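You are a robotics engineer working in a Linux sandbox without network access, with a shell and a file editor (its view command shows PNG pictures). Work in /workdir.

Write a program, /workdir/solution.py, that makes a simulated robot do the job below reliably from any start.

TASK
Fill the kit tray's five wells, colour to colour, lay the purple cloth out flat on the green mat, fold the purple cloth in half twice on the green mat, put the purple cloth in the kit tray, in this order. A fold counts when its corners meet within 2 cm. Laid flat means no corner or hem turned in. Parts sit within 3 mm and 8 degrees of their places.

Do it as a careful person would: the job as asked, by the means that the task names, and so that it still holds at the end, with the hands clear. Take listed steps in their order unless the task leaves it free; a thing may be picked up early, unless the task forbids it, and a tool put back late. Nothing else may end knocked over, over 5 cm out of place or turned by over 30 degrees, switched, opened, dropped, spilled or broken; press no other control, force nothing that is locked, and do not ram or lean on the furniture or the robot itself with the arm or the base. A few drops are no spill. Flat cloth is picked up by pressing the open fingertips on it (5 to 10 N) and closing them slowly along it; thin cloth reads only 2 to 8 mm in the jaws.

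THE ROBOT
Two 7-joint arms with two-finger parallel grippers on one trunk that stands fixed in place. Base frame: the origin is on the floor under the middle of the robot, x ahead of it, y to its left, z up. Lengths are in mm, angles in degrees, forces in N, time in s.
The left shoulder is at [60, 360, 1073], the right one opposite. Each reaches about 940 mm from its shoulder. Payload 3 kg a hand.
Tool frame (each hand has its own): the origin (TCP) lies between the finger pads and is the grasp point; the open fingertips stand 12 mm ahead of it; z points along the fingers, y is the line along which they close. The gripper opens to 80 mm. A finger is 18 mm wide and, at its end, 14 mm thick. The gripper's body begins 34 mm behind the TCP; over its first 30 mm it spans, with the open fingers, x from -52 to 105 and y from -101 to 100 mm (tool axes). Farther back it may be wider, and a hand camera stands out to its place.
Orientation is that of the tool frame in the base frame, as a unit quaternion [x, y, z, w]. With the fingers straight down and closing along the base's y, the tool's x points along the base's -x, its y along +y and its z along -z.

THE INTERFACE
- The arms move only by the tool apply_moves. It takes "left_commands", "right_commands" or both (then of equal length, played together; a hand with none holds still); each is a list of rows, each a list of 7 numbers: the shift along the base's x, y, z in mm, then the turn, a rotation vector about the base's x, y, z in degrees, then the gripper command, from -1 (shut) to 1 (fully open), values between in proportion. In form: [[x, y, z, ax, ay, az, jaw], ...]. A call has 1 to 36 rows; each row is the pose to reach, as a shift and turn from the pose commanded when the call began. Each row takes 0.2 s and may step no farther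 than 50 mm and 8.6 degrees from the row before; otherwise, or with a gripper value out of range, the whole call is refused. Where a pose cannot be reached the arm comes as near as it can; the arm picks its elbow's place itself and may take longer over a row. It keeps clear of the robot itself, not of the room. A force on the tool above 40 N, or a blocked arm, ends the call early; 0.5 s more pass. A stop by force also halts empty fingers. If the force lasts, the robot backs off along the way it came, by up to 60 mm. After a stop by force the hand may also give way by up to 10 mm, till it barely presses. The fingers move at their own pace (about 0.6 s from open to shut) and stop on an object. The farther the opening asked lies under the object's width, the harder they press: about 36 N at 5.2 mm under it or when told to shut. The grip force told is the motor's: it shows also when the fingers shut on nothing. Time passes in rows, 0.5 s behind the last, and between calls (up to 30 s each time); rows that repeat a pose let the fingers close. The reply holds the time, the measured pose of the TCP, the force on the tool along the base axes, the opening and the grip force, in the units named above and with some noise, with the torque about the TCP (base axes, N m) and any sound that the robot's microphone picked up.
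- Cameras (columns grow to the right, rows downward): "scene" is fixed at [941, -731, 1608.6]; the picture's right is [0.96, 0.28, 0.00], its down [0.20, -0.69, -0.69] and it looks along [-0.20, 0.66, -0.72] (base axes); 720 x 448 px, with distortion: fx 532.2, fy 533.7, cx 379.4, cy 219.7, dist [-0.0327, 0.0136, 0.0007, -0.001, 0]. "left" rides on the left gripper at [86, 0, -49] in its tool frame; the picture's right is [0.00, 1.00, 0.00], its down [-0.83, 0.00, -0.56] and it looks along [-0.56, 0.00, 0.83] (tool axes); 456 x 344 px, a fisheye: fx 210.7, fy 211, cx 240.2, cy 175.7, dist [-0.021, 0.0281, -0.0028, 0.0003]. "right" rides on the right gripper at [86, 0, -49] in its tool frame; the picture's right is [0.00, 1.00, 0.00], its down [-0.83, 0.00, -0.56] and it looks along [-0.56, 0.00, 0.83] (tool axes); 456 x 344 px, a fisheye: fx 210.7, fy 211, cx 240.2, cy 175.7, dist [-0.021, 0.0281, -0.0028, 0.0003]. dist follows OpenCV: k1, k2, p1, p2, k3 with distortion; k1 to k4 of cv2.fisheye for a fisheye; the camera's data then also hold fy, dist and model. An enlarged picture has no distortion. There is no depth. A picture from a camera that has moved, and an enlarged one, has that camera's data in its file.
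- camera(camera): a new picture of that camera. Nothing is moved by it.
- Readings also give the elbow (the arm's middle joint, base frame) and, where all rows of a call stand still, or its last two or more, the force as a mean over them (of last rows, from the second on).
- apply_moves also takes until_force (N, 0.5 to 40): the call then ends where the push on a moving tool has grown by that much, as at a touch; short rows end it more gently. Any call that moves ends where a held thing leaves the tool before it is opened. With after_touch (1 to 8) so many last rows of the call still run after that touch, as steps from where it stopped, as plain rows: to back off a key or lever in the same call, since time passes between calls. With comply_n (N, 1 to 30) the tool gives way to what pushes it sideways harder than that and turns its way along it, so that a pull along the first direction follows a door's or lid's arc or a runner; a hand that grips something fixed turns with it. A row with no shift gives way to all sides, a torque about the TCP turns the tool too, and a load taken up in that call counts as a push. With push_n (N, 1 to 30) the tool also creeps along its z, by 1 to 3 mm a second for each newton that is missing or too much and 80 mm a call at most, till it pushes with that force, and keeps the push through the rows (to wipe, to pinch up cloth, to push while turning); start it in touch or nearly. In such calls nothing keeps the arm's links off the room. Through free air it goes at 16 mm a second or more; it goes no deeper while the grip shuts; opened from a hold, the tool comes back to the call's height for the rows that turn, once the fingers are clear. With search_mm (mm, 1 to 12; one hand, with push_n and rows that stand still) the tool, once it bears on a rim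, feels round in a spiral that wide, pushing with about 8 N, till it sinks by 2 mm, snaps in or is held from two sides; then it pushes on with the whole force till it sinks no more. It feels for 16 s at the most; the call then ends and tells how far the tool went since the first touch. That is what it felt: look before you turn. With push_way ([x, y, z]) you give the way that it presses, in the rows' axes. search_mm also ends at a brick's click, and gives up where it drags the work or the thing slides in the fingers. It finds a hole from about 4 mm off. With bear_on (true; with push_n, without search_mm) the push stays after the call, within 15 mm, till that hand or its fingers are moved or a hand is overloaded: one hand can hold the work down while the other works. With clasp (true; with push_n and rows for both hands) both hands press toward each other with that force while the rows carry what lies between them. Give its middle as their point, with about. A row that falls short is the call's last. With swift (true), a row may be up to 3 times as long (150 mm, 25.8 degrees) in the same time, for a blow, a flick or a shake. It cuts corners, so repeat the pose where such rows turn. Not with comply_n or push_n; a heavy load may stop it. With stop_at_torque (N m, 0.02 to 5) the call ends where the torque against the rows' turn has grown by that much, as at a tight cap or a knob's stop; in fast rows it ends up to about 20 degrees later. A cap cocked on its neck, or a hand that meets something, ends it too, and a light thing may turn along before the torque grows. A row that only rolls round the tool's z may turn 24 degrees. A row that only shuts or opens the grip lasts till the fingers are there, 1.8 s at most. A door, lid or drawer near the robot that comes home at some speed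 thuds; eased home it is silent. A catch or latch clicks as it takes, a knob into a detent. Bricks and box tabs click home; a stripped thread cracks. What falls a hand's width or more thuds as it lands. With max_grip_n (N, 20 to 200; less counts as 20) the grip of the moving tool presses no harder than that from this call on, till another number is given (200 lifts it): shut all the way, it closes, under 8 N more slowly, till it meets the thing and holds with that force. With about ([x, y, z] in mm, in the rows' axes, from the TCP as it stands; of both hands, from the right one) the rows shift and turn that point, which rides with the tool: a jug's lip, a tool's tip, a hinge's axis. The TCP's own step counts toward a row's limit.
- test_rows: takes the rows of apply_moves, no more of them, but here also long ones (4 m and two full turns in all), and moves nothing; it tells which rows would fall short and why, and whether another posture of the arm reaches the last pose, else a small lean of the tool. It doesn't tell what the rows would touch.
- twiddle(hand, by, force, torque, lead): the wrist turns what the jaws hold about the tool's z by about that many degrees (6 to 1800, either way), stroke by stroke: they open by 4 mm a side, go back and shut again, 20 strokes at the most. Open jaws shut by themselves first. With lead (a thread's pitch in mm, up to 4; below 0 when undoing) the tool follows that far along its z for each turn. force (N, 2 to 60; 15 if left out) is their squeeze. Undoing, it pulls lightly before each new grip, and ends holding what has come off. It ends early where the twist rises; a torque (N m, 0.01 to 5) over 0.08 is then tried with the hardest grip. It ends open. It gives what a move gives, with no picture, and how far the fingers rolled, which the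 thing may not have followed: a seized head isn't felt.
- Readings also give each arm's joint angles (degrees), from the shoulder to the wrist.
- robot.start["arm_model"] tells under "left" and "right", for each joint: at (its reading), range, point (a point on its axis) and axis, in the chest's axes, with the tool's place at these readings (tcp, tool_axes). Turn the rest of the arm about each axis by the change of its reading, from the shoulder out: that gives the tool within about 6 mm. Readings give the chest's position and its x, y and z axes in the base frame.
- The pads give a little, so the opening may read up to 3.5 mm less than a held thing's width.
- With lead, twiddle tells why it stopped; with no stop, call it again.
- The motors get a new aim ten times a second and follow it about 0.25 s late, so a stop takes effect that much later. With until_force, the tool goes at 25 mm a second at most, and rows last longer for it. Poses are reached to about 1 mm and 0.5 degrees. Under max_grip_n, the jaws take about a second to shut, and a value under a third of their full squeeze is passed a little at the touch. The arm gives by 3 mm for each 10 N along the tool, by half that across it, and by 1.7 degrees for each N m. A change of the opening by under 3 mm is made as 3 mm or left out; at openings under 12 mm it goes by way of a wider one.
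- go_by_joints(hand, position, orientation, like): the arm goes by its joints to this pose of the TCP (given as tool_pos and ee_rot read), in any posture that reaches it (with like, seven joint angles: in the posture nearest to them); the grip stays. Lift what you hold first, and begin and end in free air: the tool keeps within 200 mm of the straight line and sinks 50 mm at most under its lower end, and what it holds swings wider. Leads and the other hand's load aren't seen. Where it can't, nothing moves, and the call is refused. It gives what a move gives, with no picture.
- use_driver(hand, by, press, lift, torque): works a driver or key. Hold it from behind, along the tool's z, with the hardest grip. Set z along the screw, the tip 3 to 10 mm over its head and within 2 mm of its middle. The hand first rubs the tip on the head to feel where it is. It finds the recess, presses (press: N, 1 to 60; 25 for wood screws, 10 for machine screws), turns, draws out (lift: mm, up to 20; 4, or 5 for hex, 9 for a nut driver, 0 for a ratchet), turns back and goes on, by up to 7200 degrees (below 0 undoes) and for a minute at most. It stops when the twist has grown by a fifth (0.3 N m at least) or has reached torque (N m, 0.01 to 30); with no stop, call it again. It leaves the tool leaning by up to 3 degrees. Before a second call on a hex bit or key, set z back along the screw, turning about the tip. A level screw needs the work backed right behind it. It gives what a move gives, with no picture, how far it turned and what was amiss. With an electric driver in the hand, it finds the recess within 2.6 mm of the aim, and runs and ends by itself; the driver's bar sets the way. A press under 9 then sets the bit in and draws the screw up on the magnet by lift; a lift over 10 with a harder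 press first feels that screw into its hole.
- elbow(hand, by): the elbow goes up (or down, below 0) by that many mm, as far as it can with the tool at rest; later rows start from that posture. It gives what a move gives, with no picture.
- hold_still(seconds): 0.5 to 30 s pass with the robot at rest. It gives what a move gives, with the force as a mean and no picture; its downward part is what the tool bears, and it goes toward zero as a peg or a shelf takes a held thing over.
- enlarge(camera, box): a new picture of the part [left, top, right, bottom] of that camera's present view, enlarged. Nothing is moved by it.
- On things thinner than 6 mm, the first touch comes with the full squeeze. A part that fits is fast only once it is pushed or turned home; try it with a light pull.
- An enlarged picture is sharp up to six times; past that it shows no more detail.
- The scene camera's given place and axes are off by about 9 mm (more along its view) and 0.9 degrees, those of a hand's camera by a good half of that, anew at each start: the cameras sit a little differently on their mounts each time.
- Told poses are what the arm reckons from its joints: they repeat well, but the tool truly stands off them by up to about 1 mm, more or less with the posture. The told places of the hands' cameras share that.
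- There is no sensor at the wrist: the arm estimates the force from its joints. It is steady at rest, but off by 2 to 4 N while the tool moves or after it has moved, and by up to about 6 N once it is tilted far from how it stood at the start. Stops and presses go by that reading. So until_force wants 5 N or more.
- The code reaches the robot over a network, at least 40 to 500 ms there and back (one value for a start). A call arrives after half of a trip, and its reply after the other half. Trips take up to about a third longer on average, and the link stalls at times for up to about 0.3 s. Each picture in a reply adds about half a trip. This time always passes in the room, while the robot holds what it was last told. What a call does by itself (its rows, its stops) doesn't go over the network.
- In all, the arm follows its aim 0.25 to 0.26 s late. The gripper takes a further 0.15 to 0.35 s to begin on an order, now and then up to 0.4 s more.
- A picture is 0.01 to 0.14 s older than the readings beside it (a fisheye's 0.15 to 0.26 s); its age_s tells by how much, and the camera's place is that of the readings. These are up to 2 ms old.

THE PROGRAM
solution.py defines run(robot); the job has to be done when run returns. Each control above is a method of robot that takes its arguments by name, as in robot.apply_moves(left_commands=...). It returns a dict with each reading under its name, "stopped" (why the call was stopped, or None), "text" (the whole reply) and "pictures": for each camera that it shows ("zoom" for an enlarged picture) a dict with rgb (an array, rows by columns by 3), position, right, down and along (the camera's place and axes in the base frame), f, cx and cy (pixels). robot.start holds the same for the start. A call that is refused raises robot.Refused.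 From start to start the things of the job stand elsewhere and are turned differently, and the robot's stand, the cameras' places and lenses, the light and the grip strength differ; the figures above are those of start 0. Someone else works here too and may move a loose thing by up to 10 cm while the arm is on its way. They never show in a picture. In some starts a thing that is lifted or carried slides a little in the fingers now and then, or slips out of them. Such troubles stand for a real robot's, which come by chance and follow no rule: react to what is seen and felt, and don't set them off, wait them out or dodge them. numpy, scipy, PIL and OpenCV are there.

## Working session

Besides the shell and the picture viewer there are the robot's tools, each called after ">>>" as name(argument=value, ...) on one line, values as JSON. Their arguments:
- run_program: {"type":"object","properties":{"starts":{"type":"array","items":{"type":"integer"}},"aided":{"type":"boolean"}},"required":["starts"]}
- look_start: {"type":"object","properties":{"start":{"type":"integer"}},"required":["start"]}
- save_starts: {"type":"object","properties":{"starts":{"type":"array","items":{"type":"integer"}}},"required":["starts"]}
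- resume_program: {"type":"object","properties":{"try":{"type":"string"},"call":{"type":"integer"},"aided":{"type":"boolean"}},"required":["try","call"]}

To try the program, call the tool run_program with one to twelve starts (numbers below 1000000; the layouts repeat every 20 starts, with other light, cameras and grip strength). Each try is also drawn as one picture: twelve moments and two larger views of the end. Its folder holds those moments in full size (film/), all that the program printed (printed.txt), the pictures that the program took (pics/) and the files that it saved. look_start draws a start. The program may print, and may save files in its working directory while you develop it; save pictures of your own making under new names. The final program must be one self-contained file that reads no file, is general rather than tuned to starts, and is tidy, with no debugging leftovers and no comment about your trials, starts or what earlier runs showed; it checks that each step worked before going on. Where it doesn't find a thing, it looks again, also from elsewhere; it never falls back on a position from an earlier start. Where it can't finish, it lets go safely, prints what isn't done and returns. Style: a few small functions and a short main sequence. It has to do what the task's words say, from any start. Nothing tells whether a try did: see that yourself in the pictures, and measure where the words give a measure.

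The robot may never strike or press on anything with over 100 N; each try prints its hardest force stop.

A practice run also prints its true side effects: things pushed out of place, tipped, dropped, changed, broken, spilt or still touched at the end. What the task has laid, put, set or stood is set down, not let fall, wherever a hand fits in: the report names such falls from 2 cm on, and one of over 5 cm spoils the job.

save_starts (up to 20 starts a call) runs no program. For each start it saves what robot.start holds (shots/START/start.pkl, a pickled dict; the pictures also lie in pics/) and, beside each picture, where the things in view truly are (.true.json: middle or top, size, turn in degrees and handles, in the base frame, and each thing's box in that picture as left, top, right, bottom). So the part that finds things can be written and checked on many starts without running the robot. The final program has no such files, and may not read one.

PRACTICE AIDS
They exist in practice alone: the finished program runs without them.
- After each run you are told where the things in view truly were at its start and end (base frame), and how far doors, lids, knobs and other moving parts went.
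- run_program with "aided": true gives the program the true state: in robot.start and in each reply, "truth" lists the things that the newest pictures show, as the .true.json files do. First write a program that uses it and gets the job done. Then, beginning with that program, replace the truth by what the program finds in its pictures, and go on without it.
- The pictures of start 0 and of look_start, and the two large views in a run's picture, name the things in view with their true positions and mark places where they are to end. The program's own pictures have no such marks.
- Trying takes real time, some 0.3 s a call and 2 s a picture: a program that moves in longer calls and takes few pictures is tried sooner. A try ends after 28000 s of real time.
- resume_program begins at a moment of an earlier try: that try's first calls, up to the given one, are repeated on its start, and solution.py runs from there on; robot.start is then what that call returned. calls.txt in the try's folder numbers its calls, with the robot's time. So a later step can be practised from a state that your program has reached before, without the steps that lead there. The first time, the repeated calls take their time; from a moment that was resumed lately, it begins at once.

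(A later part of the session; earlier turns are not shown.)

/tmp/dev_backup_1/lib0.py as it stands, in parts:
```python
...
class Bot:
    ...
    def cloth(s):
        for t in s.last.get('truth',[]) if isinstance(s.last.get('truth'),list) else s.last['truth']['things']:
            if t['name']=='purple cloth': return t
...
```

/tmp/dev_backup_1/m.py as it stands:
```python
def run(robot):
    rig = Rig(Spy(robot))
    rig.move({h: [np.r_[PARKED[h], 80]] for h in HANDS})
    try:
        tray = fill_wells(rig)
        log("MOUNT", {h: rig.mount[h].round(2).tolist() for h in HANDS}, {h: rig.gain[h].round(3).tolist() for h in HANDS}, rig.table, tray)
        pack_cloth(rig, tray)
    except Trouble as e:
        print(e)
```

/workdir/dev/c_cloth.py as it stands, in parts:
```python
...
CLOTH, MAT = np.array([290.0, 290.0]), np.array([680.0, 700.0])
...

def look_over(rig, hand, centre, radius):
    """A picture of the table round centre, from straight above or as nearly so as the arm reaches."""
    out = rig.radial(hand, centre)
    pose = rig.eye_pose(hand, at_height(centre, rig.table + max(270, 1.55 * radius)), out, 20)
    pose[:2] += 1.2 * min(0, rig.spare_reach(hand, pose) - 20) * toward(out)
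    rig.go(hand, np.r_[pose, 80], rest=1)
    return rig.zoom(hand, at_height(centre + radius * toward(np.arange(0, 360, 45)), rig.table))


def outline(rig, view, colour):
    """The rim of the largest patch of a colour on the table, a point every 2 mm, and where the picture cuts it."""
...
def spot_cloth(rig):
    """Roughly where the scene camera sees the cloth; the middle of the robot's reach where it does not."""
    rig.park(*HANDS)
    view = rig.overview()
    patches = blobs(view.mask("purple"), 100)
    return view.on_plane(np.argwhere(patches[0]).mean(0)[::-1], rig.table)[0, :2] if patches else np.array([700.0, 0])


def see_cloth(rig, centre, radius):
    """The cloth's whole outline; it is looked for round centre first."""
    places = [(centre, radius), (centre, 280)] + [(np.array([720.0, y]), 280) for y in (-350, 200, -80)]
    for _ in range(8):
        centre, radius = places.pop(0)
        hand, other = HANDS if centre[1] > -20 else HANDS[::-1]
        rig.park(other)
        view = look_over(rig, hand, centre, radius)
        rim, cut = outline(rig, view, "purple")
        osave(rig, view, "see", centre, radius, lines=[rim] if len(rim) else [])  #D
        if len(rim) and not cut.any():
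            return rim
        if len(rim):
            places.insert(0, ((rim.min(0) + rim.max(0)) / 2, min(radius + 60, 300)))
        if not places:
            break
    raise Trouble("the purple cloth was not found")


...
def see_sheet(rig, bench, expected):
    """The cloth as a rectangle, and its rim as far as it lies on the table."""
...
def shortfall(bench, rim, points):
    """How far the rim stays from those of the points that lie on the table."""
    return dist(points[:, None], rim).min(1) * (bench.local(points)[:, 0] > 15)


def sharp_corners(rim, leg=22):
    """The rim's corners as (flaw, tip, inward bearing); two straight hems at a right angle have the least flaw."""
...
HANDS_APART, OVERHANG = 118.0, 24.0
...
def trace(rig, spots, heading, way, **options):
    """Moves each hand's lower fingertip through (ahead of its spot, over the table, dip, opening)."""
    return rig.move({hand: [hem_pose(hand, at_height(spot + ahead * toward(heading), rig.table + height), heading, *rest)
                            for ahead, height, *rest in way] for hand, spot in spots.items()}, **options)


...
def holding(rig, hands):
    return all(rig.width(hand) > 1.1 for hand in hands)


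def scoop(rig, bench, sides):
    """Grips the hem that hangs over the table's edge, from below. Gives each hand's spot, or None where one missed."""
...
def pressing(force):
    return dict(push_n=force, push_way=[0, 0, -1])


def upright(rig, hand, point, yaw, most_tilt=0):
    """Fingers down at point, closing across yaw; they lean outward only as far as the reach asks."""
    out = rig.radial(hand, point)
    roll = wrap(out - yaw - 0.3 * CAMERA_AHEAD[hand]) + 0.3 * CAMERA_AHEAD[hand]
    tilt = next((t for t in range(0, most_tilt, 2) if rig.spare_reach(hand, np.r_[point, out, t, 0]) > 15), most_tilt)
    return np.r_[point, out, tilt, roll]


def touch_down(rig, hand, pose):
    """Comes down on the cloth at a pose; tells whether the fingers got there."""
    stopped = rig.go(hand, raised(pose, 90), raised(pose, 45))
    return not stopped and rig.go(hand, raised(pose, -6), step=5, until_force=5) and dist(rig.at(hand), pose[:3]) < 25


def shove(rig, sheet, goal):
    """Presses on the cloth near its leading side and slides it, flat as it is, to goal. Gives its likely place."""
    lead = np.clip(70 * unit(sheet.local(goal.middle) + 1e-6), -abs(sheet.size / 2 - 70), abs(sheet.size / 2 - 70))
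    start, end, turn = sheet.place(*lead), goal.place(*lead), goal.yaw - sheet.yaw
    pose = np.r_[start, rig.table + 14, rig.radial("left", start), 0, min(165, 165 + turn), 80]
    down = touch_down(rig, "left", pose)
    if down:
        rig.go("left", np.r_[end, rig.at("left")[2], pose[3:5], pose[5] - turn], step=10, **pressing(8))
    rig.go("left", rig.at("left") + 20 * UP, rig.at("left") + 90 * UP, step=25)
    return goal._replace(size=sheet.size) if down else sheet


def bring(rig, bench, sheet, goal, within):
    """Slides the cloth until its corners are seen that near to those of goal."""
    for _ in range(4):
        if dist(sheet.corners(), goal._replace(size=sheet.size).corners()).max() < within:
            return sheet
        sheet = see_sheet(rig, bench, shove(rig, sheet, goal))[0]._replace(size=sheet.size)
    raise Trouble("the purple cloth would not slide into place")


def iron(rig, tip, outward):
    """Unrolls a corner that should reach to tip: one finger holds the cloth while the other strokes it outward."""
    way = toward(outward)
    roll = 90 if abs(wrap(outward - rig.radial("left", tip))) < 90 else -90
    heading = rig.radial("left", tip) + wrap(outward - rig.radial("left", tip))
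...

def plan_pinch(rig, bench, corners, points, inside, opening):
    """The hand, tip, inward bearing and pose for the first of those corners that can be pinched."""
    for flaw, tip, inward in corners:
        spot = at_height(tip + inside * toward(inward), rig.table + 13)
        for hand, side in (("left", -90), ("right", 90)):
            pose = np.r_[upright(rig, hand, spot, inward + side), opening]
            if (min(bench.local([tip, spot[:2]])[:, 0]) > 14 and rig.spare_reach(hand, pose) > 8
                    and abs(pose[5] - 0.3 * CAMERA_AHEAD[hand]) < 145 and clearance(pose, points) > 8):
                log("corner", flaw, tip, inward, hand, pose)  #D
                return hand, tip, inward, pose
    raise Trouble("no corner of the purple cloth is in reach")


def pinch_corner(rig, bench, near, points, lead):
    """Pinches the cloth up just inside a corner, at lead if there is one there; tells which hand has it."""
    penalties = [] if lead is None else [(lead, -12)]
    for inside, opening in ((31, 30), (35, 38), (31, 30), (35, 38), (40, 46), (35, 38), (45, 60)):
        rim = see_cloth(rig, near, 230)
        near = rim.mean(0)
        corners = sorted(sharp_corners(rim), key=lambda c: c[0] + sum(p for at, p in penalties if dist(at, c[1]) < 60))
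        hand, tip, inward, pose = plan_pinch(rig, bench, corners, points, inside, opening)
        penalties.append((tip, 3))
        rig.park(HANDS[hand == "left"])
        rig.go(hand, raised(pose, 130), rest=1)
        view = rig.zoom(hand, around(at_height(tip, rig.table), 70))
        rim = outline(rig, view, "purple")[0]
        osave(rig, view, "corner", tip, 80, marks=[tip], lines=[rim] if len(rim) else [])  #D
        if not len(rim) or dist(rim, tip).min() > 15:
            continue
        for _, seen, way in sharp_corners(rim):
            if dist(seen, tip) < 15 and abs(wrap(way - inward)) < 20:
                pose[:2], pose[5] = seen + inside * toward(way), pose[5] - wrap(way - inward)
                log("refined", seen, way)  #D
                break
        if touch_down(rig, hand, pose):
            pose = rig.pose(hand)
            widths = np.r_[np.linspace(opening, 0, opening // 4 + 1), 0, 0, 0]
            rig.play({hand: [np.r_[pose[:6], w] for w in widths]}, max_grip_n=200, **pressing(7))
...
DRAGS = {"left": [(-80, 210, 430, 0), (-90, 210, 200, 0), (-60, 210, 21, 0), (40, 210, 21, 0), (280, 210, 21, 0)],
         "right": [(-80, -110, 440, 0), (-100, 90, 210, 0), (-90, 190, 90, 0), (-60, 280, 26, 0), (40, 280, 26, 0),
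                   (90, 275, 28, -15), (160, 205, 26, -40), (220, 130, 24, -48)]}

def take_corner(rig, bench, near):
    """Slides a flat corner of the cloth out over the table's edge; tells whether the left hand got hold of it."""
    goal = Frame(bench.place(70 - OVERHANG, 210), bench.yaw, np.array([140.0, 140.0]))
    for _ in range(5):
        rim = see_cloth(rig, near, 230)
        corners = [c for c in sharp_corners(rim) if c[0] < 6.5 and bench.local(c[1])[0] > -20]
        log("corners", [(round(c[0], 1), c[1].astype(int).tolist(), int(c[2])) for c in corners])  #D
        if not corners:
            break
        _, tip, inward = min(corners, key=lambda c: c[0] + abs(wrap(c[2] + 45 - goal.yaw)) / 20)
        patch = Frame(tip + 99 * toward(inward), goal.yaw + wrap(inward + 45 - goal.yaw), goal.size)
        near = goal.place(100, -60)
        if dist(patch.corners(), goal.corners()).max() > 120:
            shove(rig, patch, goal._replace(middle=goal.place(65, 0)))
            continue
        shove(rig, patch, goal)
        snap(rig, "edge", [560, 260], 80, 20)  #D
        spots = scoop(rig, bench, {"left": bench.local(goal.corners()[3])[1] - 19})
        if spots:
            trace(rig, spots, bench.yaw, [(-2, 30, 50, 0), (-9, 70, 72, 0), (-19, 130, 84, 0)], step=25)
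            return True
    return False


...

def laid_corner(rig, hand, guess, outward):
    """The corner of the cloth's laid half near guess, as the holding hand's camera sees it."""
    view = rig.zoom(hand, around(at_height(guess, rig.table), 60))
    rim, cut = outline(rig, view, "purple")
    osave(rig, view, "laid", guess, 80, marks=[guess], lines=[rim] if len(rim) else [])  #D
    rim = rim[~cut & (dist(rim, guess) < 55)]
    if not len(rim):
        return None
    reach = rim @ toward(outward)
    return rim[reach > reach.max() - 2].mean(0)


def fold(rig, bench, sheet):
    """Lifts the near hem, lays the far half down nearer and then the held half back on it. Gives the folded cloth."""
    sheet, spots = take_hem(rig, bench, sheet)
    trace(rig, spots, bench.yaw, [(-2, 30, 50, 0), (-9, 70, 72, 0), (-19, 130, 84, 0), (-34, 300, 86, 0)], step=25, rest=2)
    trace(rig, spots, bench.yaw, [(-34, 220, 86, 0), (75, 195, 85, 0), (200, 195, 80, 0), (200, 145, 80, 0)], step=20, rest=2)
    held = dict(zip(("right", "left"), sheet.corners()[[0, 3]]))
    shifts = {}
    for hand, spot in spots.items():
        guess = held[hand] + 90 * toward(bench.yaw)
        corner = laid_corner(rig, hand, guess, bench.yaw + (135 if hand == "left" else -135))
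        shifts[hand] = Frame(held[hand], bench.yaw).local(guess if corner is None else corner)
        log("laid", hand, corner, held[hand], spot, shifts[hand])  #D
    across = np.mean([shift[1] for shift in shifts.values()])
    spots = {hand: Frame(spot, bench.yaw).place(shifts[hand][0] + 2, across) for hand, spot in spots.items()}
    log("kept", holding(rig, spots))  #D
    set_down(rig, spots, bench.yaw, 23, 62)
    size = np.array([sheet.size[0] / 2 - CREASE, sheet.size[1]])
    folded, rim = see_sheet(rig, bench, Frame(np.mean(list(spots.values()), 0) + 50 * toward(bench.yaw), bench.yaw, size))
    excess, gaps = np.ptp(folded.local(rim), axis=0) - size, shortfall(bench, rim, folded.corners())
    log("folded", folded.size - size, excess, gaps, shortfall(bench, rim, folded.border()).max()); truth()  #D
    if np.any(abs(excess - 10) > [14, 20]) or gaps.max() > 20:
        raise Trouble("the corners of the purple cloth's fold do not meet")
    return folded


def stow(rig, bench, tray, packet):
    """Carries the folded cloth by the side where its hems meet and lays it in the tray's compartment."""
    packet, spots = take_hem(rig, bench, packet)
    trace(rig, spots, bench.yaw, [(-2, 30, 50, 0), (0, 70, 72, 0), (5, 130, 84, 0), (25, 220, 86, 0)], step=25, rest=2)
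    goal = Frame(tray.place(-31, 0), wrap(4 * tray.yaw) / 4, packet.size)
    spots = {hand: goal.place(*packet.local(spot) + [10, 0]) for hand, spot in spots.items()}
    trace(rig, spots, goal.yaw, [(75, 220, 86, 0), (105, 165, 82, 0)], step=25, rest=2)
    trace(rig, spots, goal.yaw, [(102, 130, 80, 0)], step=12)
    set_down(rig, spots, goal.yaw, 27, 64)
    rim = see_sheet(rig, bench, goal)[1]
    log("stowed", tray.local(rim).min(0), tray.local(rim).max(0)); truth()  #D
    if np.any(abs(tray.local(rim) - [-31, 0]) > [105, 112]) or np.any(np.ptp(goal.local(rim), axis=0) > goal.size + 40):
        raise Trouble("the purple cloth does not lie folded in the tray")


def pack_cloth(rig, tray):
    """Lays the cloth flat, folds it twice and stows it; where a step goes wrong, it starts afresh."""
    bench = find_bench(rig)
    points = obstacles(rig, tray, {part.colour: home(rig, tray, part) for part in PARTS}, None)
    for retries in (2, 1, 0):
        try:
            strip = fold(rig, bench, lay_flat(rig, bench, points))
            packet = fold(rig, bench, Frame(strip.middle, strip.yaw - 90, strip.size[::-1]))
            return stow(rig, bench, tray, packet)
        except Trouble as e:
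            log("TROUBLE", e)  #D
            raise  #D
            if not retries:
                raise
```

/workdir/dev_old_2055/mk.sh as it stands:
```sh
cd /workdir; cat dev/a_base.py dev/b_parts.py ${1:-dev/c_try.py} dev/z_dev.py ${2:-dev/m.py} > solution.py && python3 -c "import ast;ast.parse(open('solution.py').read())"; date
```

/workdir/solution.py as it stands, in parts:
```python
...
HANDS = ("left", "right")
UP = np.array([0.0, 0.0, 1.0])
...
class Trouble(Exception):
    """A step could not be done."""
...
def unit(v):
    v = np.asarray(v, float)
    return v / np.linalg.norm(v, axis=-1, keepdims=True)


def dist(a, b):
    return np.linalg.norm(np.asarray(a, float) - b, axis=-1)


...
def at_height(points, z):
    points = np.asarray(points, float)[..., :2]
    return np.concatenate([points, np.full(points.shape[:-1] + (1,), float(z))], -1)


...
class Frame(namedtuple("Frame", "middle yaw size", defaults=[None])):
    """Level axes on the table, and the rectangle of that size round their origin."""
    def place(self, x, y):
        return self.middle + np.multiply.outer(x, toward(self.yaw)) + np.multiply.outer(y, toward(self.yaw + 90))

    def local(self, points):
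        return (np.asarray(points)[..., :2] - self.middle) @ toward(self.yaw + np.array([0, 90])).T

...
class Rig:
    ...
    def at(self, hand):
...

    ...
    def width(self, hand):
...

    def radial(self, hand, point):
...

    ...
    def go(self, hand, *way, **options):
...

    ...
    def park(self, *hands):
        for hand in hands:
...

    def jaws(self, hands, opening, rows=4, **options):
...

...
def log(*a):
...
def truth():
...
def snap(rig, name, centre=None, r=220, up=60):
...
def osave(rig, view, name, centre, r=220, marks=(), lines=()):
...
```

```bash
cd /workdir && cat dev/m.py dev/z_dev.py dev/mk.sh dev/m_r.py dev/mkres.py dev/cl.sh dev/w.sh dev/c.sh; head -c 600 dev/r_tab.py
```

```text
def run(robot):
    global VARIANT
    VARIANT = int(robot.start["right_tool_pos"][0] * 10) % 3 == 0
    log("VARIANT", VARIANT)
    rig = Rig(Spy(robot))
    rig.move({h: [np.r_[PARKED[h], 80]] for h in HANDS})
    try:
        tray = fill_wells(rig)
        log_mount(rig, tray)
        pack_cloth(rig, tray)
    except Trouble as e:
        print(e)

# ---- dev only
import time, pickle
np.set_printoptions(precision=2, suppress=True, linewidth=220)
_L = open("log.txt", "w", buffering=1); _N = [0]; _T = {}
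def log(*a):
    print(*[round(float(v), 2) if isinstance(v, (float, np.floating)) else v for v in a], file=_L)
def save(name, rgb):
    _N[0] += 1; cv2.imwrite(f"d{_N[0]:03d}_{name}.jpg", np.ascontiguousarray(rgb[..., ::-1])); log("saved", f"d{_N[0]:03d}_{name}")
def sketch(view, part, stance, blob):
    im = np.array(view.pic["rgb"]).copy()
    for p in rim_of(blob).astype(int): im[p[1], p[0]] = (255, 0, 255)
    for pr in part.pieces + ([part.top] if part.top else []):
        cv2.polylines(im, [cv2.convexHull(np.int32(view.pixels(skin(pr, stance)) * 16))], True, (255, 255, 255), 1, cv2.LINE_AA, 4)
    save(part.colour, im)
class Spy:
    def __init__(s, robot): s.r = robot; s.start = robot.start; s.Refused = robot.Refused; s.n = 0
    def __getattr__(s, name):
        def call(**kw):
            t = time.time(); r = getattr(s.r, name)(**kw); s.n += 1
            for th in r.get("truth", []) or []: _T[th["name"] + ("_top" if "top" in th else "")] = th
            if "t" in r:
                hs = [h for h in HANDS if h + "_commands" in kw] or HANDS
                extra = [k for k in r if k not in s.start and "stops so far" not in k and "joints allow" not in k and "mean force" not in k and k != "truth"]
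                log(f"#{s.n} t={r['t']} ({time.time()-t:.0f}s) {name}", {k: v for k, v in kw.items() if k not in ("left_commands", "right_commands", "push_way", "like", "orientation", "position")} or "",
                    *[f"{h[0]}:{r[h+'_tool_pos']} F{r[h+'_force']} w{r[h+'_width']} g{r[h+'_finger_force']} q{[int(v) for v in r[h+'_joint angles']]} e{[int(v) for v in r[h+'_elbow']]}" for h in hs], (r["stopped"] or "")[:90], {k[:22]: str(r[k])[:90] for k in extra} or "")
            elif name == "test_rows":
                if "every row" not in r["text"]: log(f"#{s.n}", r["text"][:200])
            return r
        return call
def truth():
    t = _T.get("purple cloth")
    if t: log("TRUTH", np.array(t["own_corners"]).astype(int).tolist(), t["top_z"], t["lies_open"], "gaps", [int(dist(t["own_corners"][a], t["own_corners"][b])) for a, b in ((0, 1), (2, 3), (0, 3), (1, 2), (0, 2), (1, 3))])
    return t
def resume(robot, rolls=(180, -180)):
    spy = Spy(robot)
    st = dict(robot.start)
    if "t" not in st: st.update(spy.hold_still(seconds=0.5))
    d = RES[min(RES, key=lambda t: abs(t - st["t"]))]; spy.n += d["call"]
    pics = {h: spy.camera(camera=h)["pictures"][h] for h in HANDS}
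    st.update(pictures=pics, arm_model={"left": {"point": [[60, 360, 0]]}, "right": {"point": [[60, -360, 0]]}})
    st.setdefault("chest position", [0.2, 0.1, 1072.9])
    spy.start = st
    rig = Rig(spy)
    for h, roll in zip(HANDS, rolls):
        rig.angles[h] = rig.read_angles(h, np.array([0., 20, roll]))
        if rig.opening[h] < 7: rig.opening[h] = 0
    tray = bench = None
    if "mount" in d:
        for h in HANDS: rig.mount[h], rig.gain[h] = np.array(d["mount"][h]), np.array(d["gain"][h])
        rig.table = d["table"]; tray = Tray(np.array(d["tray"][0]), d["tray"][1])
        log_mount(rig, tray)
    if "bench" in d:
        bench = Frame(np.array(d["bench"][:2]), d["bench"][2]); log_bench(bench)
    log("resumed", {h: rig.pose(h) for h in HANDS})
    return rig, tray, bench
def log_mount(rig, tray):
    log("MOUNT", {h: rig.mount[h].round(2).tolist() for h in HANDS}, {h: rig.gain[h].round(3).tolist() for h in HANDS}, float(rig.table), tray)
def log_bench(bench):
    log("BENCH", [round(float(v), 2) for v in (*bench.middle, bench.yaw)])
_SC = {}
def snap(rig, name, centre=None, r=220, up=60):
    "scene-camera enlargement around a place"
    if "pic" not in _SC: _SC["pic"] = rig.robot.camera(camera="scene")["pictures"]["scene"]
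    v = View(_SC["pic"], np.zeros(6), 1)
    if centre is None: centre = np.mean(_T["purple cloth"]["own_corners"], 0)
    pts = np.array([[centre[0] + a * r, centre[1] + b * r, 740 + c] for a in (-1, 1) for b in (-1, 1) for c in (0, up)])
    px = v.pixels(pts); lo = np.clip(px.min(0), 0, v.size - 30); hi = np.clip(px.max(0), lo + 30, v.size)
    rep = rig.robot.enlarge(camera="scene", box=[int(x) for x in (*lo, *hi)])
    save(name, np.array(rep["pictures"]["zoom"]["rgb"])); return truth()
def hsnap(rig, hand, name, centre=None, r=60):
    v = rig.look(hand) if centre is None else rig.zoom(hand, around(centre, r))
    save(name, np.array(v.pic["rgb"])); return v
def corners():
    return np.array(_T["purple cloth"]["own_corners"], float)
def osave(rig, view, name, centre, r=220, marks=(), lines=()):
    "top-down picture, x up and y to the left, 50 mm ticks"
    g = 2 * r / 600
    xs, ys = centre[0] + r - np.arange(600) * g, centre[1] + r - np.arange(600) * g
    pts = at_height(np.stack(np.meshgrid(xs, ys, indexing="ij"), -1), rig.table + 1)
    px = view.pixels(pts).astype(np.float32)
    im = cv2.remap(np.array(view.pic["rgb"]), px[..., 0], px[..., 1], cv2.INTER_LINEAR)
    to = lambda p: (int((centre[1] + r - p[1]) / g), int((centre[0] + r - p[0]) / g))
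    for x in range(400, 1300, 50):
        for y in range(-700, 800, 50):
            cv2.circle(im, to((x, y)), 1, (255, 255, 255), -1)
            if x % 100 == 0 and y % 100 == 0: cv2.putText(im, f"{x},{y}", to((x, y)), 0, 0.33, (255, 255, 255), 1)
    if "purple cloth" in _T:
        for i, c in enumerate(_T["purple cloth"]["own_corners"]):
            cv2.circle(im, to(c), 4, (255, 255, 0), 1); cv2.putText(im, f"c{i}", to(c), 0, 0.5, (255, 255, 0), 1)
    for m in marks: cv2.drawMarker(im, to(m), (255, 0, 0), cv2.MARKER_CROSS, 10, 1)
    for l in lines: cv2.polylines(im, [np.int32([to(p) for p in l])], False, (0, 255, 255), 1)
    save(name, im)
def over(rig, hand, name, centre, r=220, height=330, back=60):
    out = rig.radial(hand, centre)
    eye = np.r_[np.array(centre[:2]) - back * toward(out), rig.table + height]
    rig.go(hand, np.r_[rig.eye_pose(hand, eye, out, LOOK_DOWN + 18), 80], rest=1)
    v = rig.zoom(hand, around(at_height(centre, rig.table), r)); truth()
    osave(rig, v, name, centre, r); return v
import os, re
_m = re.search(r"start(\d+)", os.getcwd()); START = int(_m[1]) if _m else -1
log("CWD", os.getcwd())
cd /workdir; cat dev/a_base.py dev/b_parts.py dev/c_cloth.py dev/z_dev.py dev/r_tab.py ${1:-dev/m.py} > solution.py && python3 -c "import ast;ast.parse(open('solution.py').read())"; date
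def run(robot):
    rig, tray, bench = resume(robot)
    sheet = see_sheet(rig, bench, Frame(np.array([706., 210]), 0, CLOTH))[0]; truth()
    strip = fold(rig, bench, sheet)
    packet = fold(rig, bench, Frame(strip.middle, strip.yaw - 90, strip.size[::-1]))
    stow(rig, bench, tray, packet)
"usage: mkres.py run:call ...  -> dev/r_tab.py"
import sys, re, numpy as np
from numpy import array
tab = {}
for a in sys.argv[1:]:
    run, call = a.split(':'); call = int(call)
    t = float([l for l in open(f'runs/{run}/calls.txt') if l.split()[0] == str(call)][0].split()[1])
    L = open(f'runs/{run}/log.txt').read().split('\n')
    m = [l for l in L if l.startswith('MOUNT')]
    d = dict(call=call)
    if m:
        g = re.match(r"MOUNT (\{.*?\}) (\{.*?\}) ([\d.]+) Tray\(middle=(array\(.*?\)), yaw=(?:np.float64\()?([-\d.e]+)", m[-1])
        d.update(mount=eval(g[1]), gain=eval(g[2]), table=float(g[3]), tray=(eval(g[4]).tolist(), float(g[5])))
    b = [l for l in L if l.startswith('BENCH')]
    if b: d['bench'] = eval(b[-1][6:])
    tab[t] = d
open('dev/r_tab.py', 'w').write(f"RES = {tab!r}\n")
print({t: d['call'] for t, d in tab.items()})
# usage: cl.sh run [width] -> condensed log of the cloth stage
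cd /workdir; sed -n '/^BENCH/,$p' runs/$1/log.txt | grep -v -e '^#' -e MOUNT -e resumed | sed 's/^sheet \(\[[^]]*\]\) \([^ ]*\) \(\[[^]]*\]\).*/sheet \1 \2 \3/; s/ gaps / g/' | tr '\n' '|' | sed 's/saved //g; s/|d\([0-9]*\)_see/\nd\1/g; s/d[0-9]*_corner|//g;  s/d[0-9]*_shut|//g; s/d[0-9]*_laid|//g; s/  */ /g; s/\([0-9][0-9][0-9]\)\.[0-9]*/\1/g; s/\([0-9][0-9]\.[0-9]\)[0-9]/\1/g; s/, /,/g; s/\[ /[/g; s/ \]/]/g; s/\. / /g' | cut -c1-${2:-330}; echo
# usage: w.sh run  -> condensed log without calls
cd /workdir; grep -v -e '^#' -e MOUNT -e resumed runs/$1/log.txt | tr '\n' '|' | sed 's/saved //g; s/|d0/\nd0/g; s/  */ /g; s/\([0-9]\.[0-9]\)[0-9]/\1/g; s/, /,/g' | cut -c1-${2:-330}; echo; cat runs/$1/printed.txt | tail -5
# usage: c.sh run from to -> calls
cd /workdir; sed -n "/$2/,/$3/p" runs/$1/log.txt | sed 's/apply_moves//; s/stopped in row.*as much as was asked.*/TOUCH/; s/, /,/g; s/ q\[[^]]*\] e\[[^]]*\]//g; s/ ([0-9]*s)//; s/\([0-9]\{3\}\)\.[0-9]/\1/g' | cut -c1-${4:-220}
RES = {439.2: {'call': 227, 'mount': {'left': [-0.67, -3.85, -9.04, -0.04, 0.65, -0.09], 'right': [5.81, 1.17, 9.21, -0.1, 0.32, -0.2]}, 'gain': {'left': [0.989, 1.0, 1.091], 'right': [0.994, 1.0, 1.06]}, 'table': 740.97, 'tray': ([776.52, -111.07], 0.027590524292724416), 'bench': [529.88, 12.89, -0.41]}}
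```

```bash
cd /workdir && ls runs | tail -18; sh dev/cl.sh 055_start1 300; sh dev/cl.sh 055_start2 300; sh dev/cl.sh 055_start4 300
```

```text
052_start3
053_start3
054_start10
054_start11
054_start12
054_start14
054_start5
054_start6
054_start7
054_start9
055_start0
055_start1
055_start13
055_start15
055_start17
055_start19
055_start2
055_start4
BENCH [528,10.0,0.08]
d016|corner 3.88 [693 -274] -22.7 right [722 -286 753 6.38 0 -60.9 30.]|refined [690 -273] -23.4|spread None 2.2
d018|sheet [582 207] 17.1 [290 276]|flat? 21.4 [0 10.7 12.7 0.] [0 10.7 0 0.] 0.64|TRUTH [[521,45,738],[521,309,646],[638,358,741],[731,162,749]] 758 0.71 g[279,217,240,158,334,276]
d019|sheet [730 208] 2.37 [258 281]|flat? 15.3 [4.08 13.4 15.2 1.18] [0 13.4 0 0.] 0.87|TRUTH [[605,65,741],[594,351,741],[801,338,741],[841,122,749]] 758 0.85 g[286,219,242,207,336,336]
d020|sheet [694 208] -1.07 [266 282]
d021|sheet [642 208] -0.28 [258 280]
d022|sheet [632 211] 0.21 [258 280]|d025_hang|TRUTH [[485,67,1018],[480,358,1020],[476,359,780],[521,84,782]] 1047 0.11 g[291,278,239,240,376,365]|drag None
d026|sheet [573 209] 0.92 [290 286]|flat? 4.83 [0 1.96 2.15 0.] [0 0 0 0.] 0.6|TRUTH [[694,68,746],[693,360,748],[521,356,669],[538,70,675]] 752 0.67 g[292,286,171,189,344,336]
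d027|sheet [724 210] -0.59 [259 289]|flat? 2.76 [2.89 1 4.09 3.63] [0 0 0 0.] 0.9|TRUTH [[827,64,742],[832,359,749],[594,359,743],[590,69,741]] 752 0.9 g[295,290,237,238,375,377]
d028|sheet [638 211] 0.05 [259 289]|d031_hang|TRUTH [[496,66,755],[499,361,753],[482,358,1050],[488,69,1052]] 1052 0.09 g[295,289,297,297,415,418]|drag None
d032|sheet [579 215] -1.6 [290 289]|flat? 3.97 [0 1.06 0.74 0.] [0 0 0 0.] 0.63|TRUTH [[534,76,637],[528,373,652],[732,360,743],[722,65,743]] 747 0.7 g[297,295,216,223,362,375]
d033|sheet [709 208] -0.11 [292 291]|flat? 1.7 [2.31 0.46 1.13 2.66] [0 0 0 0.] 1.02|TRUTH [[560,63,741],[560,359,741],[858,360,743],[857,61,743]] 745 0.99 g[296,299,297,298,420,420]
d034|sheet [650 212] -0.17 [292 291]|laid left [606 350] [504 358] [518 339] [101 -8.49]|laid right [621 57.2] [504 66.7] [522 85.7] [117 -9.68]|kept True
d039|sheet [684 205] 2.3 [143 296]|folded [3.49 4.99] [5.01 11.1] [2.39 2.15 1.83 2.5] 3.98|TRUTH [[634,60,743],[607,351,748],[605,352,741],[617,55,741]] 758 0.51 g[292,297,17,7,293,296]
d040|sheet [707 177] -1.99 [296 144]
d041|sheet [653 175] -0.77 [296 144]|laid left [597 233] [506 249] [519 236] [90.5 -16.1]|laid right [607 92.9] [504 105] [522 118] [103 -12.5]|kept True
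d046|sheet [667 166] 5.35 [151 148]|folded [9.3 4.47] [11.0 11.3] [1.96 0.32 1.19 1.14] 3.72|TRUTH [[612,88,743],[601,89,747],[600,88,745],[607,91,744]] 759 0.27 g[11,7,5,2,12,7]
d047|sheet [580 177] -0.37 [151 148]|d049_shut
d050|sheet [745 -108] 0.15 [154 153]|stowed [-107 -77.4] [47.4 80.7]|TRUTH [[675,-184,747],[675,-182,752],[672,-181,749],[673,-181,748]] 762 0.27 g[5,1,3,4,4,4]|

BENCH [528,13.3,0.04]
d016|corner 3.12 [695 -273] -23.7 right [723 -286 753 6.35 0 -59.9 30.]|refined [692 -272] -24.9|spread None 2.7
d018|sheet [581 219] 15.2 [290 276]|flat? 20.7 [0 9.36 12.4 0.] [0 9.36 0 0.] 0.64|TRUTH [[520,57,732],[529,322,656],[642,366,741],[729,167,749]] 758 0.71 g[275,217,236,148,332,269]
d019|sheet [729 212] 2.24 [258 282]|flat? 16.5 [4.54 13.3 13.8 0.9] [0 13.3 0 0.] 0.87|TRUTH [[605,67,741],[594,353,741],[804,340,741],[839,123,748]] 757 0.85 g[286,219,240,210,337,336]
d020|sheet [694 214] 0.39 [266 281]
d021|sheet [642 213] -0.94 [258 280]
d022|sheet [634 212] 0.0 [258 280]|d025_hang|TRUTH [[487,71,1041],[484,356,1036],[469,356,774],[505,73,777]] 1054 0.12 g[285,285,264,262,390,384]|drag None
d026|sheet [569 213] 0.31 [290 285]|flat? 4.88 [0 3.96 5.31 0.] [0 0 0 0.] 0.59|TRUTH [[705,67,744],[709,359,752],[521,359,668],[540,71,672]] 762 0.67 g[292,288,180,205,353,343]
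d027|sheet [724 213] -0.39 [262 289]|flat? 2.6 [3.18 1.39 3.47 2.17] [0 0 0 0.] 0.91|TRUTH [[836,64,743],[843,360,752],[594,361,743],[591,69,741]] 765 0.91 g[296,292,245,249,383,385]
d028|sheet [638 215] -0.65 [262 289]|d031_hang|TRUTH [[493,71,758],[493,364,764],[482,362,1050],[489,71,1047]] 1050 0.08 g[293,291,289,286,412,407]|drag None
d032|sheet [576 220] -0.86 [290 289]|flat? 1.66 [0 0.71 1.03 0.] [0 0 0 0.] 0.62|TRUTH [[538,76,641],[530,369,656],[727,367,744],[721,71,744]] 748 0.69 g[293,296,210,215,361,364]
d033|sheet [710 213] 0.06 [293 292]|flat? 1.63 [1.42 0.29 1.73 5.57] [0 0 0 0.] 1.02|TRUTH [[561,64,741],[564,359,741],[858,363,741],[858,65,744]] 748 1.0 g[295,298,297,294,421,415]
d034|sheet [651 214] 0.92 [293 291]|laid left [613 359] [502 358] [519 339] [111 0.67]|laid right [616 65.2] [507 66.3] [523 85.3] [108 -1.18]|kept True
d039|sheet [684 212] 0.6 [144 295]|folded [3.55 3.55] [5.05 11.8] [1.63 2.28 1.17 2.55] 4.2|TRUTH [[616,65,750],[619,356,743],[611,361,741],[612,64,741]] 756 0.52 g[291,297,9,9,296,292]
d040|sheet [706 182] -2.52 [294 144]
d041|sheet [654 179] -0.68 [295 145]|laid left [597 243] [507 253] [519 240] [89.9 -10.1]|laid right [606 99.9] [505 109] [523 122] [100 -9.63]|kept True
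d046|sheet [664 173] 3.82 [152 149]|folded [10.3 5.08] [11.7 10.7] [3.55 0.5 1.37 0.88] 3.55|TRUTH [[607,99,741],[598,96,746],[592,97,741],[607,97,743]] 760 0.26 g[10,15,2,7,15,9]
d047|sheet [581 178] -0.25 [152 149]|d049_shut
d050|sheet [744 -110] -1.1 [156 154]|stowed [-112 -80.] [46.7 78.6]|TRUTH [[674,-181,745],[673,-183,750],[666,-181,747],[675,-182,747]] 763 0.27 g[5,9,2,7,8,3]|

BENCH [528,16.1,-0.33]
d016|corner 3.07 [693 -272] -23.7 right [721 -284 753 6.5 0 -59.7 30.]|refined [691 -270] -23.6|spread None 1.9
d018|sheet [588 218] 15.2 [290 275]|flat? 24.4 [0 12.3 41.4 0.] [0 12.3 41.4 0.] 0.62|TRUTH [[521,54,736],[531,319,656],[609,327,741],[732,167,746]] 759 0.69 g[276,201,239,115,286,267]
d019|sheet [728 213] 2.61 [258 281]|flat? 22.4 [4.46 14.2 39.2 1.39] [0 14.2 39.2 0.] 0.84|TRUTH [[605,65,741],[591,351,741],[759,312,741],[837,125,746]] 759 0.84 g[286,202,239,172,291,334]
d020|sheet [691 214] -0.21 [258 281]
d021|sheet [647 214] 1.02 [258 276]
d022|sheet [645 215] -0.76 [258 278]
d023|sheet [638 213] -0.31 [258 278]|d025_shut
d026|sheet [636 214] -0.85 [258 279]
d027|sheet [679 213] -0.98 [271 282]
d028|sheet [643 215] 0.31 [258 281]
d029|sheet [634 216] -0.14 [258 282]|d031_shut
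d032|sheet [633 216] -0.15 [258 282]
d033|sheet [678 215] -1.75 [272 284]
d034|sheet [644 214] 0.27 [258 282]
d035|sheet [634 215] -0.41 [258 283]|d037_shut
d038|sheet [634 215] -0.38 [258 283]|TROUBLE the purple cloth's hem could not be gripped|
```

```bash
cd /workdir && cp -r dev /tmp/dev_backup_2 && python3 - <<'EOF'
import re
s = open('dev/c_cloth.py').read()
def cut(a, b, new=''):
    global s
    i = s.index(a); j = s.index(b, i)
    s = s[:i] + new + s[j:]

cut('def shove(', 'def plan_pinch(', '''def shove(rig, sheet, goal):
    """Presses on the cloth near its leading side and slides it, flat as it is, to goal. Gives its likely place."""
    turn, most = goal.yaw - sheet.yaw, abs(sheet.size / 2 - 70)
    lead = np.clip(70 * unit(sheet.local(goal.middle) + 1e-6), -most, most) * (abs(turn) < 50)
    start, end = sheet.place(*lead), goal.place(*lead)
    hand = free_hand(rig, sheet.middle)
    roll = min(165, 165 + turn) if hand == "left" else max(-165, turn - 165)
    pose = np.r_[start, rig.table + 14, rig.radial(hand, start), 0, roll, 80]
    down = touch_down(rig, hand, pose)
    if down:
        rig.go(hand, np.r_[end, rig.at(hand)[2], pose[3:5], roll - turn], step=10, **pressing(8))
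    rig.go(hand, rig.at(hand) + 20 * UP, rig.at(hand) + 90 * UP, step=25)
    return goal._replace(size=sheet.size) if down else sheet


def bring(rig, bench, sheet, goal, within):
    """Slides the cloth until its corners are seen that near to those of goal."""
    for _ in range(4):
        if dist(sheet.corners(), goal._replace(size=sheet.size).corners()).max() < within:
            return sheet
        sheet = see_sheet(rig, bench, shove(rig, sheet, goal))[0]
    raise Trouble("the purple cloth would not slide into place")


''')
s = s.replace('''def look_over(rig''', '''def free_hand(rig, place):
    """The hand that serves that place; the other one goes out of its way."""
    hand, other = HANDS if place[1] > -20 else HANDS[::-1]
    rig.park(other)
    return hand


def look_over(rig''')
s = s.replace('''        hand, other = HANDS if centre[1] > -20 else HANDS[::-1]
        rig.park(other)
        view = look_over(rig, hand, centre, radius)
''', '''        view = look_over(rig, free_hand(rig, centre), centre, radius)
''')
s = s.replace('''def pinch_corner(rig, bench, near, points, lead):
    """Pinches the cloth up just inside a corner, at lead if there is one there; tells which hand has it."""
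    penalties = [] if lead is None else [(lead, -12)]
    for inside, opening in ((31, 30), (35, 38), (31, 30), (35, 38), (40, 46), (35, 38), (45, 60)):
        rim = see_cloth(rig, near, 230)
        near = rim.mean(0)
        corners = sorted(sharp_corners(rim), key=lambda c: c[0] + sum(p for at, p in penalties if dist(at, c[1]) < 60))
        hand, tip, inward, pose = plan_pinch(rig, bench, corners, points, inside, opening)
        penalties.append((tip, 3))
''', '''def pinch_corner(rig, bench, rim, points):
    """Pinches the cloth up just inside a corner; tells which hand has it."""
    tried = []
    for inside, opening in ((31, 30), (35, 38), (31, 30), (35, 38), (40, 46), (35, 38), (45, 60)):
        if tried:
            rim = see_cloth(rig, rim.mean(0), 230)
        corners = sorted(sharp_corners(rim), key=lambda c: c[0] + 3 * sum(dist(at, c[1]) < 60 for at in tried))
        hand, tip, inward, pose = plan_pinch(rig, bench, corners, points, inside, opening)
        tried.append(tip)
''')
s = s.replace('''        rim = outline(rig, view, "purple")[0]
        osave(rig, view, "corner", tip, 80, marks=[tip], lines=[rim] if len(rim) else [])  #D
        if not len(rim) or dist(rim, tip).min() > 15:
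            continue
        for _, seen, way in sharp_corners(rim):''', '''        close = outline(rig, view, "purple")[0]
        osave(rig, view, "corner", tip, 80, marks=[tip], lines=[close] if len(close) else [])  #D
        if not len(close) or dist(close, tip).min() > 15:
            continue
        for _, seen, way in sharp_corners(close):''')
cut('def take_corner(', 'def laid_corner(', '''def spread_by_corner(rig, bench, hand):
    """Lifts the cloth by the held corner and draws it low over the table's edge, which opens it out."""
    x, y = bench.local(rig.at(hand))
    yaw = bench.yaw + (90 if hand == "right" else -90)
    way = [upright(rig, hand, at_height(bench.place(x, y), rig.table + z), yaw + pull, 46)
           for x, y, z, pull in [(min(x, 150), y, 440, 0)] + DRAGS[hand]]
    low = next(k for k, pose in enumerate(way) if pose[2] < rig.table + 50)
    if not rig.go(hand, at_height(bench.place(x + 15, y), rig.table + 260), way[0], step=30) and holding(rig, [hand]):
        if not rig.go(hand, *way[1:low + 1], step=30, rest=3):
            rig.go(hand, *way[low + 1:], step=13)
    log("spread", rig.width(hand))  #D
    rig.jaws([hand], 20)
    rig.go(hand, rig.at(hand) + 30 * UP, step=15)
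    rig.park(hand)


# ---------------------------------------------------------------- the cloth's steps

def take_hem(rig, bench, sheet):
    """Slides the cloth's near hem out over the table's edge and grips it with a hand at each corner."""
    for _ in range(3):
        side = 130 + sheet.size[1] / 4
        sheet = bring(rig, bench, sheet, Frame(bench.place(sheet.size[0] / 2 + 45, side), bench.yaw), 35)
        goal = Frame(bench.place(sheet.size[0] / 2 - OVERHANG, side), bench.yaw)
        sheet = see_sheet(rig, bench, shove(rig, sheet, goal))[0]._replace(size=sheet.size)
        right, left = bench.local(sheet.corners()[[0, 3]])[:, 1]
        inset = min(19.0, (sheet.size[1] - HANDS_APART) / 2)
        spots = scoop(rig, bench, {"left": left - inset, "right": right + inset})
        if spots:
            return sheet, spots
        sheet = see_sheet(rig, bench, sheet)[0]._replace(size=sheet.size)
    raise Trouble("the purple cloth's hem could not be gripped")


def lift_hem(rig, bench, spots, ahead, height):
    way = [(-2, 30, 50, 0), (0.1 * ahead, 70, 72, 0), (0.4 * ahead, 130, 84, 0), (ahead, height, 86, 0)]
    trace(rig, spots, bench.yaw, way, step=25, rest=2)


def spread_by_hem(rig, bench, sheet):
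    """Lets the cloth hang from its near hem and draws it low over the table's edge, which smooths it."""
    sheet, spots = take_hem(rig, bench, sheet)
    lift_hem(rig, bench, spots, -40, 300)
    snap(rig, "hang", [500, 230], 150, 300)  #D
    trace(rig, spots, bench.yaw, [(-55, 200, 86, 0), (-55, 14, 86, 0)], step=25, rest=2)
    trace(rig, spots, bench.yaw, [(185, 14, 86, 0)], step=13)
    trace(rig, spots, bench.yaw, [(185, 14, 86, 24)], step=4, rest=2)
    trace(rig, spots, bench.yaw, [(185, 50, 86, 24), (150, 180, 80, 24)], step=15)
    rig.park(*HANDS)


def lies_flat(bench, sheet, rim):
    """Whether the cloth fills its whole square: every hem straight and every corner out."""
    border, corners = sheet.border(), sheet.corners()
    curls = shortfall(bench, rim, corners)
    for flaw, tip, _ in sharp_corners(rim):
        curls[(dist(corners, tip) < 12) & (flaw < 6.5)] = 0
    hems = shortfall(bench, rim, border[dist(border[:, None], corners).min(1) > 40])
    log("flat?", hems.max(), shortfall(bench, rim, corners), curls); truth()  #D
    return hems.max() < 9 and curls.max() < 7 and np.all(sheet.size > CLOTH - 7)


def best_hem(bench, sheet, rim, turns):
    """The sheet's frame, turned by those quarter turns after which its near hem is the longest and straightest."""
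    def flaw(frame):
        gaps = shortfall(bench, rim, np.linspace(*frame.corners()[[0, 3]], 15))
        return gaps.mean() - frame.size[1] / 3 + abs(frame.yaw - bench.yaw) / 30

    return min((Frame(sheet.middle, sheet.yaw + 90 * k, np.roll(sheet.size, k)) for k in turns), key=flaw)


def lay_flat(rig, bench, points):
    """Ends with the cloth seen lying open and square on the mat."""
    goal, passes = Frame(bench.place(190, 200), bench.yaw, CLOTH), 0
    expected = goal._replace(middle=spot_cloth(rig))
    for _ in range(20):
        sheet, rim = see_sheet(rig, bench, expected)
        heaped = cv2.contourArea(np.float32(rim)) < 0.55 * CLOTH.prod()
        hangs, expected = bench.local(rim)[:, 0].min() < 16, goal._replace(middle=bench.place(120, 200))
        log("fill", cv2.contourArea(np.float32(rim)) / CLOTH.prod(), hangs)  #D
        if heaped and hangs:
            patch = Frame(rim.mean(0), bench.yaw, np.array([140.0, 140.0]))
            expected = goal._replace(middle=shove(rig, patch, patch._replace(middle=patch.place(110, 0))).middle)
        elif heaped:
            spread_by_corner(rig, bench, pinch_corner(rig, bench, rim, points))
        elif hangs or dist(sheet.middle, goal.middle) > 45:
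            expected = shove(rig, sheet, goal)._replace(size=CLOTH)
        elif not lies_flat(bench, sheet, rim):
            passes += 1
            spread_by_hem(rig, bench, best_hem(bench, sheet, rim, (0, 1, -1, 2) if passes % 3 else (2,)))
        elif bench.local(sheet.corners())[:, 0].min() < 22:
            expected = shove(rig, sheet, goal)
        else:
            return sheet
    raise Trouble("the purple cloth does not lie flat")


''')
s = s.replace('''def fold(rig, bench, sheet):
    """Lifts the near hem, lays the far half down nearer and then the held half back on it. Gives the folded cloth."""
    sheet, spots = take_hem(rig, bench, sheet)
    trace(rig, spots, bench.yaw, [(-2, 30, 50, 0), (-9, 70, 72, 0), (-19, 130, 84, 0), (-34, 300, 86, 0)], step=25, rest=2)
''', '''def fold(rig, bench, sheet, spring):
    """Lifts the near hem, lays the far half down and the held half back on it, short by what it will spring out."""
    sheet, spots = take_hem(rig, bench, sheet)
    lift_hem(rig, bench, spots, -40, 300)
''')
s = s.replace("place(shifts[hand][0] + 2, across)", "place(shifts[hand][0] + spring, across + 0.3 * spring)")
s = s.replace('''    trace(rig, spots, bench.yaw, [(-2, 30, 50, 0), (0, 70, 72, 0), (5, 130, 84, 0), (25, 220, 86, 0)], step=25, rest=2)
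''', '''    lift_hem(rig, bench, spots, 20, 220)
''')
s = s.replace("strip = fold(rig, bench, lay_flat(rig, bench, points))", "strip = fold(rig, bench, lay_flat(rig, bench, points), 0)")
s = s.replace("strip.size[::-1]))", "strip.size[::-1]), 10)")
s = s.replace("            raise  #D\n", "")
open('dev/c_cloth.py', 'w').write(s)
m = open('dev/m.py').read()
m = re.sub(r"    global VARIANT\n.*\n.*\n", "", m)
open('dev/m.py', 'w').write(m)
EOF
cat dev/m.py; sh dev/mk.sh; python3 -m pyflakes solution.py 2>&1 | head; grep -n "lift_hem\|(-34" solution.py
```

```text
def run(robot):
    rig = Rig(Spy(robot))
    rig.move({h: [np.r_[PARKED[h], 80]] for h in HANDS})
    try:
        tray = fill_wells(rig)
        log_mount(rig, tray)
        pack_cloth(rig, tray)
    except Trouble as e:
        print(e)
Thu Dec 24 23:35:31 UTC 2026
python3.13: No module named pyflakes
1030:def lift_hem(rig, bench, spots, ahead, height):
1038:    lift_hem(rig, bench, spots, -40, 300)
1108:    lift_hem(rig, bench, spots, -40, 300)
1109:    trace(rig, spots, bench.yaw, [(-34, 220, 86, 0), (75, 195, 85, 0), (200, 195, 80, 0), (200, 145, 80, 0)], step=20, rest=2)
1133:    lift_hem(rig, bench, spots, 20, 220)
```

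```bash
cd /workdir && python3 - <<'EOF'
s = open('dev/c_cloth.py').read()
s = s.replace("(0.1 * ahead, 70, 72, 0), (0.4 * ahead, 130, 84, 0)", "(ahead / 4, 70, 72, 0), (ahead / 2, 130, 84, 0)")
s = s.replace("lift_hem(rig, bench, spots, -40, 300)", "lift_hem(rig, bench, spots, -35, 300)")
s = s.replace("lift_hem(rig, bench, spots, 20, 220)", "lift_hem(rig, bench, spots, 10, 220)")
s = s.replace("[(-34, 220, 86, 0), (75", "[(-35, 220, 86, 0), (75")
open('dev/c_cloth.py', 'w').write(s)
EOF
sh dev/mk.sh; python3 - <<'EOF'
import ast, builtins
src = open('/workdir/solution.py').read()
t = ast.parse(src)
defined = set(dir(builtins))
for n in ast.walk(t):
    if isinstance(n, (ast.FunctionDef, ast.ClassDef)): defined.add(n.name)
    elif isinstance(n, ast.Name) and isinstance(n.ctx, ast.Store): defined.add(n.id)
    elif isinstance(n, ast.arg): defined.add(n.arg)
    elif isinstance(n, ast.alias): defined.add((n.asname or n.name).split('.')[0])
    elif isinstance(n, ast.ExceptHandler) and n.name: defined.add(n.name)
print({n.id for n in ast.walk(t) if isinstance(n, ast.Name)} - defined)
EOF
```

```text
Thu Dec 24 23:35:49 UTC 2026
set()
```

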